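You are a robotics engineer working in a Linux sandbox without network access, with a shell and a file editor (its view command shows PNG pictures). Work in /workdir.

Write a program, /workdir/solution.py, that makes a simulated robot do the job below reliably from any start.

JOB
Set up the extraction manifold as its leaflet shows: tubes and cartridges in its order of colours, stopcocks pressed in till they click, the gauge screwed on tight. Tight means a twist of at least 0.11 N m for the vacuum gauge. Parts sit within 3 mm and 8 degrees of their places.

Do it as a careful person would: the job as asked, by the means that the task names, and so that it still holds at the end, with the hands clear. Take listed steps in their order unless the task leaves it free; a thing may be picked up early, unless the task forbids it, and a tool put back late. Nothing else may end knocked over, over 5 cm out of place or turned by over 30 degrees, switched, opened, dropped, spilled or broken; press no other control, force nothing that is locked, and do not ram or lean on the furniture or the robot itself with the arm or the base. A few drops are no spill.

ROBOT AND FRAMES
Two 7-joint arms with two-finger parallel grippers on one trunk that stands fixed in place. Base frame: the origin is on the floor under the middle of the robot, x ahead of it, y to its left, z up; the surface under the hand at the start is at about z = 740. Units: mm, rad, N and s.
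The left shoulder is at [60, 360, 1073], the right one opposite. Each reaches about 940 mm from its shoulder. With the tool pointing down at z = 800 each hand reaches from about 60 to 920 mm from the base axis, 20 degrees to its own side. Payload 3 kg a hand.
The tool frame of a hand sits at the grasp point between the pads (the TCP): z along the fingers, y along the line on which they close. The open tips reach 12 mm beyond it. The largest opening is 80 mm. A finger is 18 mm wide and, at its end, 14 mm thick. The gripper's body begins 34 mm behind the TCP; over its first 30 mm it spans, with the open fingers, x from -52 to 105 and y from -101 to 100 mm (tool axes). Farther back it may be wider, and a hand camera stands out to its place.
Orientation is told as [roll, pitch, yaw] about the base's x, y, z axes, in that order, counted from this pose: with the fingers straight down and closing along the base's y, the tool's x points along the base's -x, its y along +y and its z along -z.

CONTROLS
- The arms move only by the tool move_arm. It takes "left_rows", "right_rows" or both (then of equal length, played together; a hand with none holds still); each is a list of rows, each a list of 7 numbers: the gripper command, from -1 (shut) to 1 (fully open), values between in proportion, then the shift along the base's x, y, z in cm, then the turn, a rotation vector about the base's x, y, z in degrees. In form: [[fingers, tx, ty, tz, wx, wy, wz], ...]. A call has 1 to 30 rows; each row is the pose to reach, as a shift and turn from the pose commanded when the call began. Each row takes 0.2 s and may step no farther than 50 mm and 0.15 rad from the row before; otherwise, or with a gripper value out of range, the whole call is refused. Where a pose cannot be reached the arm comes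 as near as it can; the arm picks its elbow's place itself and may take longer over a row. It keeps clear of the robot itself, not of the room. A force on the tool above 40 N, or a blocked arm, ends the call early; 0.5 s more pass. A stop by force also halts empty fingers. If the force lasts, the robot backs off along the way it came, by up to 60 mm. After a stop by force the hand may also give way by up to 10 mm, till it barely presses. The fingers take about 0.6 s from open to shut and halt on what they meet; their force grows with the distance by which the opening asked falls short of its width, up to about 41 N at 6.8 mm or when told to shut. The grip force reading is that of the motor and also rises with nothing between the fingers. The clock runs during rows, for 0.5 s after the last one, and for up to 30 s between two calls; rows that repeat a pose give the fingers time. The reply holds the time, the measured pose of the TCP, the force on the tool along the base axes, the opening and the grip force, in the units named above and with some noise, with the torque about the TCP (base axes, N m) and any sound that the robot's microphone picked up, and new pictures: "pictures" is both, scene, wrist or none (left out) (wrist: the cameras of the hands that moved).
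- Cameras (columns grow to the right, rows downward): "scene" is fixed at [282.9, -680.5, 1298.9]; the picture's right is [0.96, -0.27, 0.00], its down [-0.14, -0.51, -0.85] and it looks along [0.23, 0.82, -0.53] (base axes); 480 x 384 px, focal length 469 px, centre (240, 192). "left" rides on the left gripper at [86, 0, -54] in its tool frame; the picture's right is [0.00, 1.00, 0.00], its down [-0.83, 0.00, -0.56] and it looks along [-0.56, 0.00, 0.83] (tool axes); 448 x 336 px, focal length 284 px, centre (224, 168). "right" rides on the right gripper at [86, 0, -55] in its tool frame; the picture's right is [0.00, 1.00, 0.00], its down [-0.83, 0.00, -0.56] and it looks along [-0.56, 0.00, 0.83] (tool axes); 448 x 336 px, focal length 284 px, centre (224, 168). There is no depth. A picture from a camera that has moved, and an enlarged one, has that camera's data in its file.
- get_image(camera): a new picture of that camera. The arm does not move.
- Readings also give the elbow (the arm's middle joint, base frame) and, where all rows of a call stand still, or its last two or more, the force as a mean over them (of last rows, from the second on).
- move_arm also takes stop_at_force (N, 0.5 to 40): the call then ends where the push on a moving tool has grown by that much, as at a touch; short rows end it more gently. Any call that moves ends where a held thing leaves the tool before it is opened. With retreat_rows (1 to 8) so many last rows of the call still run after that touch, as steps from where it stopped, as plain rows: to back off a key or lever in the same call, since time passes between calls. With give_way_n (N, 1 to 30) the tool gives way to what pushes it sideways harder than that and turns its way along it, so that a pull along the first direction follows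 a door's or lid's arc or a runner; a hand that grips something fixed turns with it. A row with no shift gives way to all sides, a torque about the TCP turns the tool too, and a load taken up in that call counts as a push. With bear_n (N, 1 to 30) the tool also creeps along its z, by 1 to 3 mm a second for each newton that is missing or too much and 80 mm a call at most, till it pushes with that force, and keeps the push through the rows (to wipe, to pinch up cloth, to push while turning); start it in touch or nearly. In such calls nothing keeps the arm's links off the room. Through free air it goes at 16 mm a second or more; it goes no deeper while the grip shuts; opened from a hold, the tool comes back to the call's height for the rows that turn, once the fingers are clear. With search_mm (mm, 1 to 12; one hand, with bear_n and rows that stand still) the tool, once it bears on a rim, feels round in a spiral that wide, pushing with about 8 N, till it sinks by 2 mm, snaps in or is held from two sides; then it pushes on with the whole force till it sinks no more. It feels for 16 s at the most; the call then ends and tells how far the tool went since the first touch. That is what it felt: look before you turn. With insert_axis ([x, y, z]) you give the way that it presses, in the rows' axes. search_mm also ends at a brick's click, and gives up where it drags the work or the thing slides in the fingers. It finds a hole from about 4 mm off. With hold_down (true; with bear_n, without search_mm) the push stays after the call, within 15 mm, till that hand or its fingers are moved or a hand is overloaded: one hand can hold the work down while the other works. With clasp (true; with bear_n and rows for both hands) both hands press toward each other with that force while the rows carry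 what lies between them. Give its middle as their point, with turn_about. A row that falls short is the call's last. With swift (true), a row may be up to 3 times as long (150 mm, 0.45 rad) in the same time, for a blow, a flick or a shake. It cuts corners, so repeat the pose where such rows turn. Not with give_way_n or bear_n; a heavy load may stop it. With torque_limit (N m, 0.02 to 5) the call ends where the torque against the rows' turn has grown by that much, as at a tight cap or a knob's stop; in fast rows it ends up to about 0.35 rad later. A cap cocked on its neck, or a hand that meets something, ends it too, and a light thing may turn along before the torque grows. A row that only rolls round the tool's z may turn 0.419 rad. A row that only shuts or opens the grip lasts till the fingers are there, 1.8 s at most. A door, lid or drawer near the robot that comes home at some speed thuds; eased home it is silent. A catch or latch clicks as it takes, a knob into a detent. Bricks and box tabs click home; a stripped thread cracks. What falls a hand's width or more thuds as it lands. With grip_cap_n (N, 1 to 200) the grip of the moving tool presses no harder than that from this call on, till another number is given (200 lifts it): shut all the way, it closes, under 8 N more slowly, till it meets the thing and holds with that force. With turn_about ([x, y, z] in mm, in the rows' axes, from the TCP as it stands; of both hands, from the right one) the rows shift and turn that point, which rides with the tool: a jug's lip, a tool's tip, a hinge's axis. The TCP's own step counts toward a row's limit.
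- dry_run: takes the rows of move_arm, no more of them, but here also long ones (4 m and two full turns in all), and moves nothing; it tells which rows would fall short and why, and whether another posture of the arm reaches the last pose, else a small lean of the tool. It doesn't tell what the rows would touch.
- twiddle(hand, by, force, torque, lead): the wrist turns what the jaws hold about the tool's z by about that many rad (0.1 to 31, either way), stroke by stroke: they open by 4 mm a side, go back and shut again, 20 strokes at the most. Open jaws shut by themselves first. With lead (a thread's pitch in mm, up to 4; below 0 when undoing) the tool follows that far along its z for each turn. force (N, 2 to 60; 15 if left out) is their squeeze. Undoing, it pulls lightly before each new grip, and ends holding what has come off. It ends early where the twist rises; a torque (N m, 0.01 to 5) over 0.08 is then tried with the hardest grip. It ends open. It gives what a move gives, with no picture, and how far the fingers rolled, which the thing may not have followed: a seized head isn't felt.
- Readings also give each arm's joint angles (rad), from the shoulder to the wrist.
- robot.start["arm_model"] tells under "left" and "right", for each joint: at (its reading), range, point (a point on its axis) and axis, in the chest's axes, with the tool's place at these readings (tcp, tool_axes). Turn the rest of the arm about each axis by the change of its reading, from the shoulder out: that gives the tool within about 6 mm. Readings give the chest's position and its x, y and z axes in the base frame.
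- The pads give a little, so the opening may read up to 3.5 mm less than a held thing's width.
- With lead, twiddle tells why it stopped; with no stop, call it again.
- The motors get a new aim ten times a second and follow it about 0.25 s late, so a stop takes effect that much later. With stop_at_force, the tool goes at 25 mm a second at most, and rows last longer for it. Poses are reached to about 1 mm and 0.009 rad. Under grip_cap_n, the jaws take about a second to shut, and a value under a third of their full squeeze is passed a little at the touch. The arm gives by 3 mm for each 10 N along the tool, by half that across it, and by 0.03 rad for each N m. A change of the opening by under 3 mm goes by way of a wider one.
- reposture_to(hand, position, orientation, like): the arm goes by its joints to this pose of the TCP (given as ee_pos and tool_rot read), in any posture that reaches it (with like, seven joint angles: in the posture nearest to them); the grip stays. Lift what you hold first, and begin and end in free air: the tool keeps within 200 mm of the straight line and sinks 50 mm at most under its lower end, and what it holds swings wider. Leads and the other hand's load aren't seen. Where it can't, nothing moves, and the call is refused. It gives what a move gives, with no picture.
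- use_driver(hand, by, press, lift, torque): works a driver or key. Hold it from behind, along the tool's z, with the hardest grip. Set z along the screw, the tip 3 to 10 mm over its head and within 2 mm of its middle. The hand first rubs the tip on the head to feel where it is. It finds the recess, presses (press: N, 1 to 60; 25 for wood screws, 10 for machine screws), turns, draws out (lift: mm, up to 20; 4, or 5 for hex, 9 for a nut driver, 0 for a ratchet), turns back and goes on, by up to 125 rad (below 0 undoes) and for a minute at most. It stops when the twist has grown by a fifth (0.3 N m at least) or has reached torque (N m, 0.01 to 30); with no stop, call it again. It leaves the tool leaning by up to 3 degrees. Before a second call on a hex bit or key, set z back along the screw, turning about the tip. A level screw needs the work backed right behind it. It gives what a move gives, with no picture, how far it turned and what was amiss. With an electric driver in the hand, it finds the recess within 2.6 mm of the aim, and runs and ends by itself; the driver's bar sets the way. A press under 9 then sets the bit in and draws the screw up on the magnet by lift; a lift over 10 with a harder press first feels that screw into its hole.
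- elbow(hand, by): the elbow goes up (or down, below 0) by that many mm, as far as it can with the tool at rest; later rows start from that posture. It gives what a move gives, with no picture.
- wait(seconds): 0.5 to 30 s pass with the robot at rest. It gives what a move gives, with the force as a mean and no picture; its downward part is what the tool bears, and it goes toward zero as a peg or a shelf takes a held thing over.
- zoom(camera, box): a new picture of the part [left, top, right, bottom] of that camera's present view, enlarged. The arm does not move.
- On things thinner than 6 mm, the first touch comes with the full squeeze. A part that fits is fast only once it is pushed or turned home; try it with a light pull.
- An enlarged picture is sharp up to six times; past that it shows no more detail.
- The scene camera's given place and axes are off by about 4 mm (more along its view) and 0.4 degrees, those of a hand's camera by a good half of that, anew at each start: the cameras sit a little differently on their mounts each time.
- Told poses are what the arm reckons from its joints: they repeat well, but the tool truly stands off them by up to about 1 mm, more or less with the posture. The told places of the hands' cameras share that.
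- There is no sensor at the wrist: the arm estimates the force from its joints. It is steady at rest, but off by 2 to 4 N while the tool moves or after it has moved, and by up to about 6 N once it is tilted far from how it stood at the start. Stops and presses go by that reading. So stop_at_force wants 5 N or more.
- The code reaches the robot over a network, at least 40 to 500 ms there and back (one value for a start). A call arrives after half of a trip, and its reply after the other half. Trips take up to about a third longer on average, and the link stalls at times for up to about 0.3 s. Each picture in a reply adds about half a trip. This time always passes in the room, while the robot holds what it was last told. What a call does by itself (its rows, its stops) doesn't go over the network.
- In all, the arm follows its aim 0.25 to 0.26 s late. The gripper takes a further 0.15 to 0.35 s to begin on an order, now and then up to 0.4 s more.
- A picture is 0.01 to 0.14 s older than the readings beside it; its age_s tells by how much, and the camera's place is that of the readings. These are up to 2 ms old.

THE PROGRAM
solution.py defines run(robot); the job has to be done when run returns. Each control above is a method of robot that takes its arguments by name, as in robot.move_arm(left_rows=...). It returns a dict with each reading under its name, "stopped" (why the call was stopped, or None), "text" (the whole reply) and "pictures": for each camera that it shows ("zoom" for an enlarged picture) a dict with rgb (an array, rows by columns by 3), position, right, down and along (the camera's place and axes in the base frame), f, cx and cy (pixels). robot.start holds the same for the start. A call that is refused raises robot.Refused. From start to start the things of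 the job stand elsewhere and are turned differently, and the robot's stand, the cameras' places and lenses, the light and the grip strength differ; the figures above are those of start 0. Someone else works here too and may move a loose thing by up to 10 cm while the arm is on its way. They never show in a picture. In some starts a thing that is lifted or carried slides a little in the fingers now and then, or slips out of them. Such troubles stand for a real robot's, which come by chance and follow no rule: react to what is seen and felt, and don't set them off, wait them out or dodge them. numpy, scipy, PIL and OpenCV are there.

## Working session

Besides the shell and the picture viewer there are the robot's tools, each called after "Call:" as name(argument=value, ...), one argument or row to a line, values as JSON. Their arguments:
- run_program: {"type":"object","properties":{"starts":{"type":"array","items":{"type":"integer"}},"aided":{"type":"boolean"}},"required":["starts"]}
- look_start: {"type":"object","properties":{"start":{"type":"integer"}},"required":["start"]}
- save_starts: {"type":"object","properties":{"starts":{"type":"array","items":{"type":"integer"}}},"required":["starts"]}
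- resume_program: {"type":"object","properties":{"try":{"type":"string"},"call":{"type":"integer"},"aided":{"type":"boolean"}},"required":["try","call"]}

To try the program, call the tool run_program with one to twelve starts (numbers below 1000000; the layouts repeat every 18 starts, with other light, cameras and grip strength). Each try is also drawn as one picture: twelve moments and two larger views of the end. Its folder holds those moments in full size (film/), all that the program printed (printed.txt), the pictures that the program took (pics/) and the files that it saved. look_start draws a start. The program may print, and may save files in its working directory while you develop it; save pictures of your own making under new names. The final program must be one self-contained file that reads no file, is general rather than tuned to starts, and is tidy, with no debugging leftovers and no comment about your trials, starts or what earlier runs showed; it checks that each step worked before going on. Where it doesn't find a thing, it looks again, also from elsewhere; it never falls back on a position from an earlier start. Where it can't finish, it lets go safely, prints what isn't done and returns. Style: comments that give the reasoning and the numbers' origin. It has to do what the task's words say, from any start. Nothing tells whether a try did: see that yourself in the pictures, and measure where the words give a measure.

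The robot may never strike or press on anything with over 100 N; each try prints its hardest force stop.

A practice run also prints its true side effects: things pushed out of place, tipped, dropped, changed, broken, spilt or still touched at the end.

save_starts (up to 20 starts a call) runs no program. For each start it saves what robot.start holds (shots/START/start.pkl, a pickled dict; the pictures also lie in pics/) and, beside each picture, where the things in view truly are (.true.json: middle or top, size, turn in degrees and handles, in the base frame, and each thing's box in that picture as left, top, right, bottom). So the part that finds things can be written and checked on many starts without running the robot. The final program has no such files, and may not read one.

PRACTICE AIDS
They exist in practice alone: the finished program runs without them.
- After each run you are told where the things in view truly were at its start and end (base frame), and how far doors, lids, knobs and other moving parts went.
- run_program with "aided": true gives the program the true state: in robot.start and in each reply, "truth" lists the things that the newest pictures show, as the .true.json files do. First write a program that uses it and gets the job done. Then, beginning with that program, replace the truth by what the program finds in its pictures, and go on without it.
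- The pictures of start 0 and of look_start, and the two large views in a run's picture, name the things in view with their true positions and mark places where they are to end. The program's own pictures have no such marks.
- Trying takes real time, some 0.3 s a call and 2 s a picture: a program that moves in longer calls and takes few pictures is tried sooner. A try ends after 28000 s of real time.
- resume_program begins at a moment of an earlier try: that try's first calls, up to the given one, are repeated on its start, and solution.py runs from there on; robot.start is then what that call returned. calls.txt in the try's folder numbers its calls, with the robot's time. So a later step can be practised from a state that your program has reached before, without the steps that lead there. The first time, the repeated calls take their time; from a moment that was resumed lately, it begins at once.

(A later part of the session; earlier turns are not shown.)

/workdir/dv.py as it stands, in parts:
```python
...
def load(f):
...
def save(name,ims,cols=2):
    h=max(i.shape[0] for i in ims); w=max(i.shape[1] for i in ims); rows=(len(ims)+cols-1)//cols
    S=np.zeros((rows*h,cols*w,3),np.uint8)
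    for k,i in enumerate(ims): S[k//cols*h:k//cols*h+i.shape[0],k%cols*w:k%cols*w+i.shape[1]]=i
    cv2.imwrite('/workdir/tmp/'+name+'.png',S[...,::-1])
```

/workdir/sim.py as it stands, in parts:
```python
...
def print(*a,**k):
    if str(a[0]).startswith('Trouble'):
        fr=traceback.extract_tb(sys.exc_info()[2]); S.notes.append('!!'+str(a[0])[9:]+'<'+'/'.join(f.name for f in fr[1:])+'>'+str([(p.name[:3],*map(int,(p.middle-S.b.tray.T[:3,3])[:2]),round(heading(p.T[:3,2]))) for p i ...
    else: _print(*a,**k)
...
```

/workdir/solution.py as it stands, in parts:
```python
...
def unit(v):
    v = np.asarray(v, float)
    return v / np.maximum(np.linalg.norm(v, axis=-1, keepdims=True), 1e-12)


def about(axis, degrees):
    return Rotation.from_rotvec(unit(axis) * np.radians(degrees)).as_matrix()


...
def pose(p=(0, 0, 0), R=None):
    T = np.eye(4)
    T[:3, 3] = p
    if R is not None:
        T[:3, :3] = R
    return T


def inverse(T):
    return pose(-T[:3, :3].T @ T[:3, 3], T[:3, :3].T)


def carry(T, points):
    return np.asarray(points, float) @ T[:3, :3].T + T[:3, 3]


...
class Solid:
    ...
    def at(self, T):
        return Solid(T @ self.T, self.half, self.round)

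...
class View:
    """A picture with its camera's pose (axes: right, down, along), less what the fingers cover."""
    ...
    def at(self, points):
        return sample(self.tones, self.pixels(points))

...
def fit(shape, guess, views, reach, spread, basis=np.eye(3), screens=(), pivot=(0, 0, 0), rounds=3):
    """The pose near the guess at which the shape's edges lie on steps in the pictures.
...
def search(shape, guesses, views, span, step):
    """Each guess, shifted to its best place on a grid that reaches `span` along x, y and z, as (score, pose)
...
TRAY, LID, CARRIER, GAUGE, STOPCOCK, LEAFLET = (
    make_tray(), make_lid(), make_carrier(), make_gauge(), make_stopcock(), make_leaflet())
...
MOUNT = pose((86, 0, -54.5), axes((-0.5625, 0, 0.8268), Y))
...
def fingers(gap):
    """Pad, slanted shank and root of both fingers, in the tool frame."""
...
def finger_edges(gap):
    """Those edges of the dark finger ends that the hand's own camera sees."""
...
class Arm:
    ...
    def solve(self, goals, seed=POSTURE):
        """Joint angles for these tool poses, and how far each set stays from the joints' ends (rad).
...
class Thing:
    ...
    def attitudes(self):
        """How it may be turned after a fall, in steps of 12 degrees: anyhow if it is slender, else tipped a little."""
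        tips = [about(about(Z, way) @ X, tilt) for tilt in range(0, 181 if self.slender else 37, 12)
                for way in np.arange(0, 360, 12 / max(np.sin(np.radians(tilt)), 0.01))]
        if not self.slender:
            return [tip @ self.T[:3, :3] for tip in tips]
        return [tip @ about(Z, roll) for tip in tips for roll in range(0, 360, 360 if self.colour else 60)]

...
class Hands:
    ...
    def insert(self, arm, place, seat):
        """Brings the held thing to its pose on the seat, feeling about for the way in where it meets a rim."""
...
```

View /workdir/tmp/m143.png

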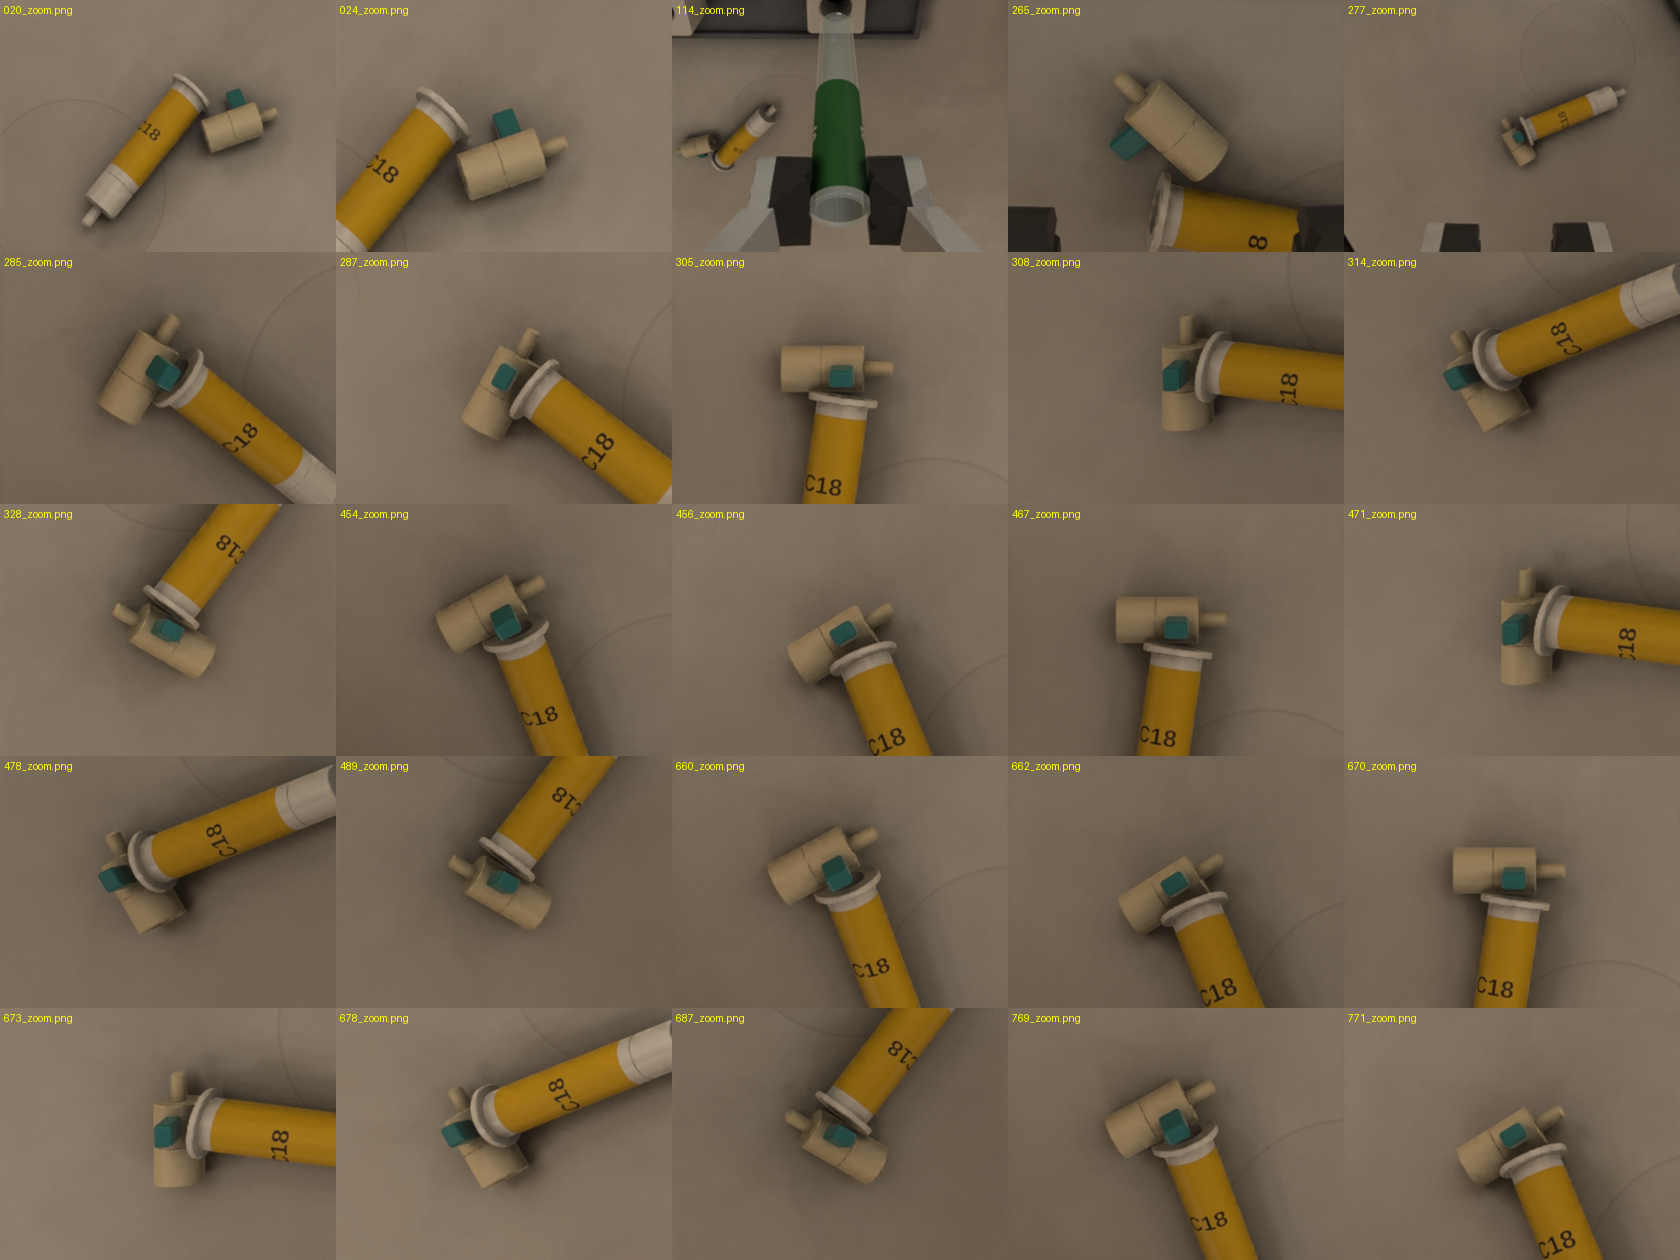

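```bash
cd /workdir; nproc; cat > tmp/t80.py <<'E'
import sys,json,time,numpy as np
sys.path.insert(0,'/workdir')
from PIL import Image
import solution as S
from solution import *
D='runs/041_start143/pics/'
def pic(n):
    d=json.load(open(D+n+'.json')); d['rgb']=np.array(Image.open(D+n+'.png').convert('RGB')); return d
def cam(d): 
    R=np.column_stack([d['right'],d['down'],d['along']]); u,_,v=np.linalg.svd(R); return pose(d['position'],u@v)
ps=[pic('000_right'),pic('005_right')]
views=[View(p,MOUNT,np.full(3,np.percentile(p['rgb'],95))) for p in ps]
e=finger_edges(79.9); g=search(e,[pose()],views,(12,9,14),1.2)[0][1]
T,sh=fit(e,g,views,3,(3,3,3,.25,.25,.25),pivot=MOUNT[:3,3],rounds=4); mount=inverse(T)@MOUNT
print(sh,mount[:3,3])
w=np.median(pic('342_zoom')['rgb'][60:110,80:140].reshape(-1,3),0); print(w)
white=w*1.15
def view(n):
    d=pic(n); tool=cam(d)@inverse(MOUNT); return View(d,tool@mount,white,[s.at(tool) for s in fingers(22)])
if __name__=='__main__':
  for pair in (('285_zoom','287_zoom'),('454_zoom','456_zoom'),('660_zoom','662_zoom')):
    vs=[view(n) for n in pair]
    thing=Thing('stopcock',STOPCOCK)
    # the point both zooms are centred on
    A=np.zeros((3,3));b=np.zeros(3)
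    for v in vs:
        r=unit(v.point(np.array([224,168.]),745)-v.eye); P=np.eye(3)-np.outer(r,r); A+=P;b+=P@v.eye
    point=np.linalg.solve(A,b); print('point',point.round(1))
    t=time.time()
    guesses=[pose(point-R@thing.core,R) for R in thing.attitudes()]
    hits=search(thing.shape,guesses,vs,(10,10,0),2.5)[:8]
    guesses=[T for _,T in hits]; guesses+=[T@pose(2*thing.core,about(X,180)) for T in guesses[:3]]
    for T in guesses:
        for near in (8,4):
            T,share=fit(thing.shape,T,vs,near,(5,5,5,8,8,25),T[:3,:3],(),thing.core)
        print(round(share,2),carry(T,thing.core).round(1),T[:3,2].round(2),T[:3,0].round(2))
    print(time.time()-t)
E
python3 tmp/t80.py
```

```text
2
0.8750177266853216 [ 85.45384307  -1.40284024 -53.90793279]
[150. 135. 115.]
point [ 550.2 -494.4  763. ]
0.17 [ 546.4 -483.1  762.9] [-0.54 -0.21  0.82] [ 0.07 -0.98 -0.21]
0.09 [ 555.1 -483.9  767. ] [-0.49  0.86 -0.09] [-0.61 -0.42 -0.68]
0.1 [ 555.5 -483.8  766.8] [-0.46  0.88 -0.15] [-0.6  -0.43 -0.68]
0.1 [ 545.6 -484.2  769.1] [ 0.46  0.86 -0.21] [ 0.53 -0.46 -0.72]
0.1 [ 545.6 -484.2  769.2] [ 0.44  0.87 -0.23] [ 0.52 -0.45 -0.73]
0.25 [ 556.2 -497.8  747.1] [ 1.   -0.01 -0.04] [0.04 0.42 0.9 ]
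0.12 [ 555.8 -499.6  757.1] [-0.67 -0.17  0.72] [-0.7  -0.17 -0.69]
0.18 [ 556.1 -497.5  747.7] [ 1.   -0.   -0.03] [0.02 0.79 0.62]
0.1 [ 547.6 -481.5  756.4] [ 0.47  0.42 -0.78] [ 0.4  -0.89 -0.23]
0.07 [ 555.1 -483.9  768.4] [ 0.51 -0.84 -0.19] [-0.66 -0.24 -0.71]
0.07 [ 555.5 -483.7  767.4] [ 0.4  -0.88  0.25] [-0.43 -0.43 -0.79]
10.62275505065918
point [ 551.  -495.3  764.5]
0.15 [ 559.3 -496.9  773.2] [-0.03  0.79  0.61] [-0.64  0.45 -0.62]
0.1 [ 556.  -484.   766.3] [-0.47  0.88 -0.12] [-0.61 -0.42 -0.67]
0.11 [ 546.4 -483.9  768.5] [ 0.48  0.84 -0.24] [ 0.52 -0.49 -0.7 ]
0.17 [ 546.9 -483.2  762.5] [-0.52 -0.21  0.83] [ 0.07 -0.98 -0.2 ]
0.12 [ 560.2 -496.5  767.6] [-0.08  0.65  0.76] [-0.71  0.49 -0.5 ]
0.16 [ 560.2 -499.3  764.4] [-0.15 -0.47  0.87] [-0.96  0.28 -0.01]
0.1 [ 555.7 -484.   766.4] [-0.5   0.86 -0.07] [-0.62 -0.42 -0.66]
0.12 [ 559.1 -484.4  772.5] [-0.07 -0.17  0.98] [-0.65 -0.74 -0.17]
0.13 [ 561.4 -496.2  757.2] [ 0.2  -0.27 -0.94] [-0.98 -0.05 -0.19]
0.08 [ 555.8 -483.9  767. ] [ 0.43 -0.88  0.2 ] [-0.41 -0.39 -0.83]
0.06 [ 546.4 -483.1  766.8] [-0.55 -0.81  0.22] [ 0.69 -0.59 -0.42]
10.723838090896606
point [ 549.8 -494.3  764.4]
0.1 [ 555.6 -483.9  766.7] [-0.47  0.87 -0.13] [-0.6  -0.43 -0.68]
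0.1 [ 555.5 -484.   766.8] [-0.5   0.86 -0.1 ] [-0.61 -0.42 -0.67]
0.17 [ 546.6 -483.3  762.6] [-0.54 -0.21  0.81] [ 0.08 -0.98 -0.21]
0.11 [ 555.6 -483.9  766.9] [-0.45  0.88 -0.18] [-0.55 -0.42 -0.72]
0.1 [ 546.1 -484.1  769.3] [ 0.45  0.86 -0.26] [ 0.5  -0.48 -0.72]
0.07 [ 546.5 -482.9  769.2] [-0.52 -0.78  0.35] [ 0.29 -0.54 -0.79]
0.23 [ 556.4 -497.9  747.1] [ 1.   -0.01 -0.03] [0.03 0.42 0.9 ]
0.11 [ 546.2 -483.9  768.7] [ 0.49  0.84 -0.23] [ 0.51 -0.49 -0.7 ]
0.07 [ 555.5 -484.   767.7] [ 0.41 -0.88  0.24] [-0.41 -0.41 -0.82]
0.07 [ 555.1 -483.8  768.5] [ 0.5  -0.84 -0.19] [-0.65 -0.22 -0.73]
0.11 [ 548.5 -481.5  756.3] [ 0.41  0.39 -0.82] [ 0.34 -0.91 -0.25]
10.656985759735107
```

```bash
cd /workdir && python3 - <<'E'
from PIL import Image, ImageDraw
import glob,os,json,numpy as np
starts=[139,147,127,131,134,135,138,96,97,100,105]
W,H=420,336
im=Image.new('RGB',(4*W,3*H))
for k,s in enumerate(starts):
    f=sorted(glob.glob(f'runs/041_start{s}/film/*.png'))[-1]
    t=Image.open(f).convert('RGB'); 
    if k==0: print(t.size)
    t=t.resize((W,H)); ImageDraw.Draw(t).text((4,4),str(s),fill=(255,255,0))
    im.paste(t,(k%4*W,k//4*H))
im.save('tmp/ends.png')
E
for s in 139 97; do grep -v "move_arm$\|zoom$\|get_image$" runs/041_start$s/calls.txt | awk '{print $4}' | sort | uniq -c; done; for s in 139 147 127 131 134 135 138 96 97 100 105; do echo $s twiddles $(grep -c twiddle runs/041_start$s/calls.txt); done; cmp solution.py runs/041_start139/solution.py && echo same
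```

```text
(640, 400)
      5 elbow
     37 twiddle
     13 elbow
     37 twiddle
139 twiddles 37
147 twiddles 37
127 twiddles 37
131 twiddles 37
134 twiddles 37
135 twiddles 37
138 twiddles 38
96 twiddles 37
97 twiddles 37
100 twiddles 37
105 twiddles 37
same
```

View /workdir/tmp/ends.png

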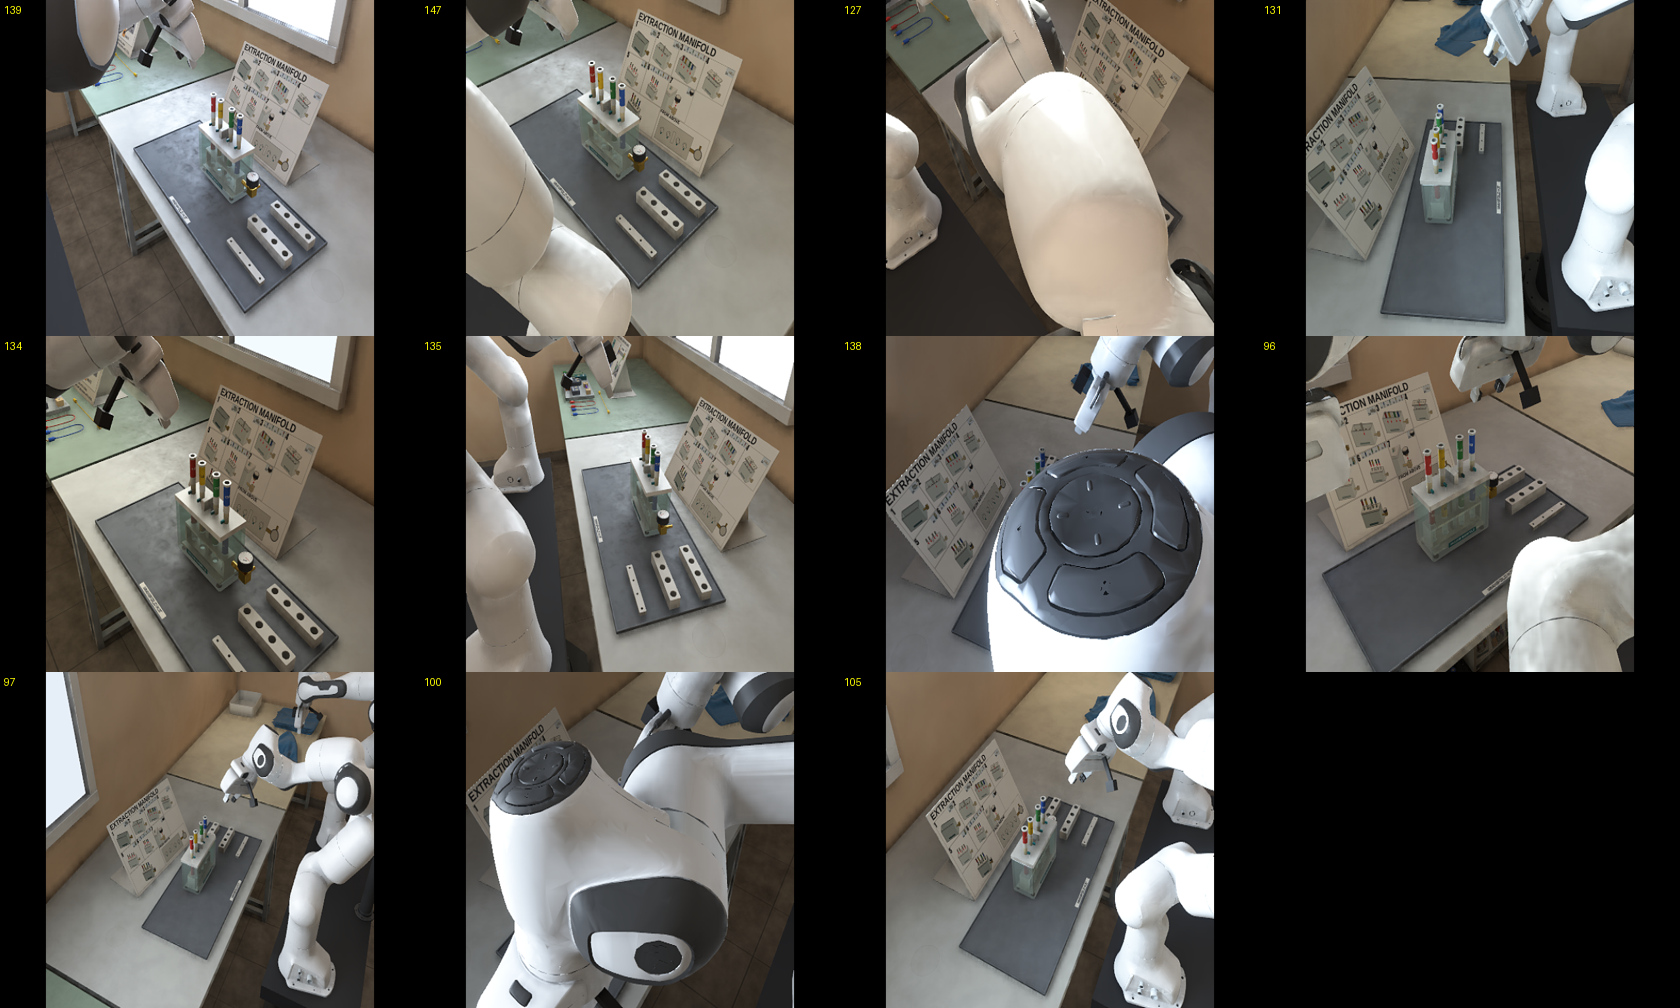

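```bash
cd /workdir && python3 - <<'E'
from PIL import Image, ImageDraw
import glob,os,json,numpy as np
W,H=336,252
im=Image.new('RGB',(5*W,4*H))
for r,(s,c) in enumerate(((131,(501,157)),(97,(600,157)),(105,(500,207)))):
    fs=sorted(glob.glob(f'runs/041_start{s}/pics/*.json'),key=lambda s:int(os.path.basename(s).split('_')[0]))
    cand=[]
    for f in fs:
        d=json.load(open(f))
        if 'scene' in f: continue
        ok=True
        for y in (-69,69):
            q=np.array((c[0],c[1]+y,830))-d['position']; z=q@d['along']
            u,v=d['cx']+d['f']*(q@d['right'])/z, d['cy']+d['f']*(q@d['down'])/z
            ok&= z>0 and 0<u<448 and 0<v<336
        n=int(os.path.basename(f).split('_')[0])
        if ok and n>120: cand.append((abs(d['along'][0])+0.3*(n/1000),f))
    cand=[f for _,f in sorted(cand,reverse=True)[:5]]
    for k,f in enumerate(cand):
        t=Image.open(f[:-5]+'.png').convert('RGB').resize((W,H)); ImageDraw.Draw(t).text((4,4),f'{s} '+os.path.basename(f),fill=(255,255,0))
        im.paste(t,(k*W,r*H))
fs=sorted(glob.glob('runs/041_start97/pics/*.png'),key=lambda s:int(os.path.basename(s).split('_')[0]))[-8:-3]
for k,f in enumerate(fs):
    t=Image.open(f).convert('RGB').resize((W,H)); ImageDraw.Draw(t).text((4,4),'97 '+os.path.basename(f),fill=(255,255,0)); im.paste(t,(k*W,3*H))
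im.save('tmp/ends2.png')
E
```

```text
(no output)
```

View /workdir/tmp/ends2.png

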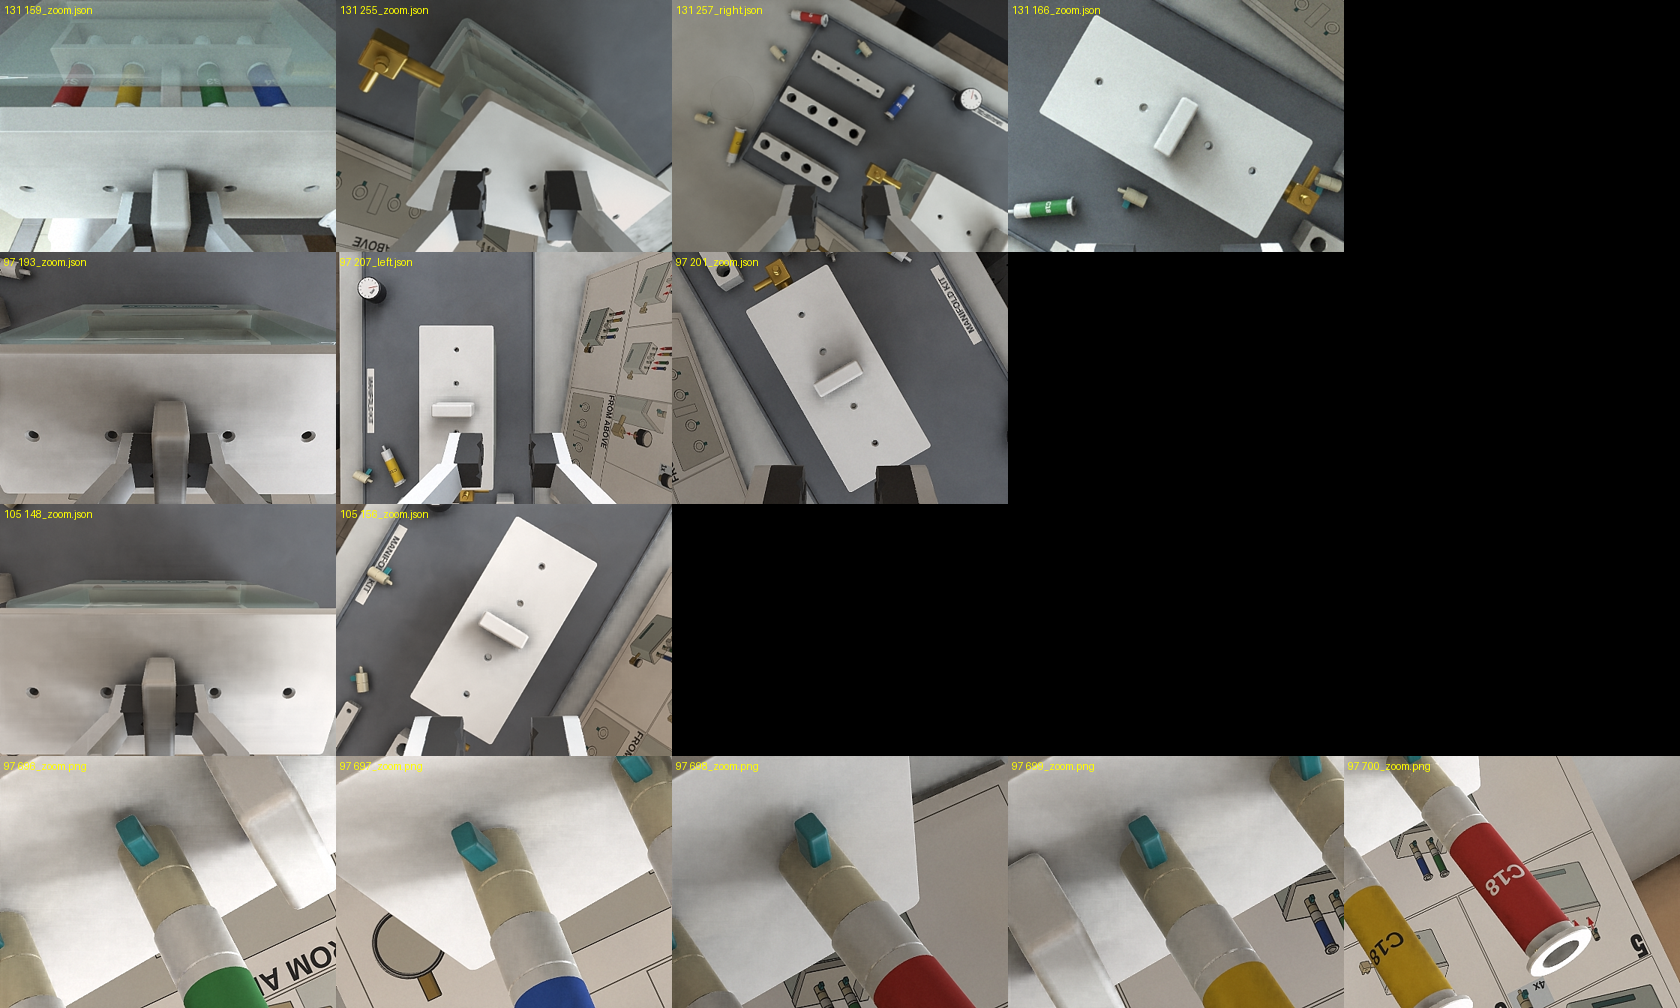

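```bash
cd /workdir && python3 - <<'E'
from PIL import Image, ImageDraw
import glob,os,json,numpy as np
W,H=336,252
im=Image.new('RGB',(5*W,4*H))
def put(f,k,r,s):
    t=Image.open(f).convert('RGB').resize((W,H)); ImageDraw.Draw(t).text((4,4),f'{s} '+os.path.basename(f),fill=(255,255,0)); im.paste(t,(k*W,r*H))
num=lambda s:int(os.path.basename(s).split('_')[0])
for r,(s,c,last) in enumerate(((97,(600,157),193),(105,(500,207),148))):
    fs=sorted(glob.glob(f'runs/041_start{s}/pics/*.json'),key=num); cand=[]
    for f in fs:
        d=json.load(open(f))
        if 'scene' in f or num(f)>=last: continue
        q=np.array((c[0],c[1]-49,830))-d['position']; z=q@d['along']
        u,v=d['cx']+d['f']*(q@d['right'])/z, d['cy']+d['f']*(q@d['down'])/z
        if z>0 and 0<u<448 and 0<v<336: cand.append(f)
    for k,f in enumerate(cand[-5:]): put(f[:-5]+'.png',k,r,s)
for r,s in ((2,139),(3,97)):
    fs=sorted(glob.glob(f'runs/041_start{s}/pics/*.png'),key=num)
    cand=[]
    c={139:(629,349),97:(510,388)}[s]
    for f in fs:
        d=json.load(open(f[:-4]+'.json'))
        if 'scene' in f or not 12<num(f)<110: continue
        q=np.array((*c,800))-d['position']; z=q@d['along']
        u,v=d['cx']+d['f']*(q@d['right'])/z, d['cy']+d['f']*(q@d['down'])/z
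        if z>0 and 0<u<448 and 0<v<336: cand.append(f)
    for k,f in enumerate(cand[:5]): put(f,k,r,s)
im.save('tmp/ends3.png')
E
```

```text
(no output)
```

View /workdir/tmp/ends3.png

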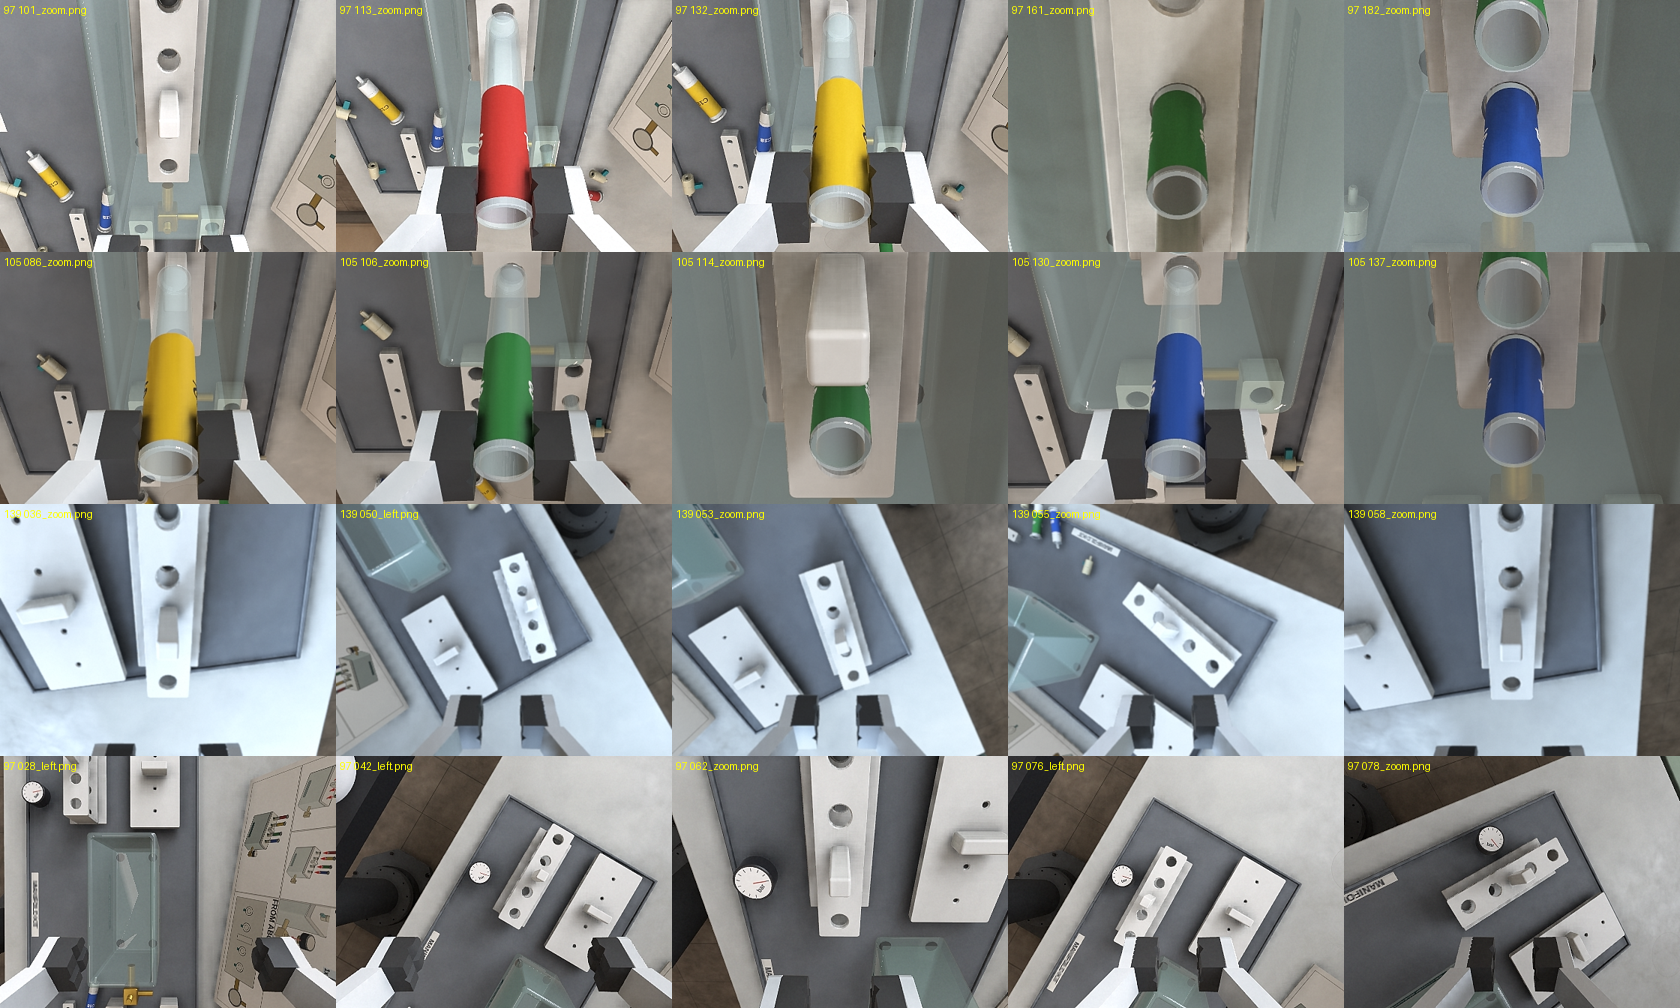

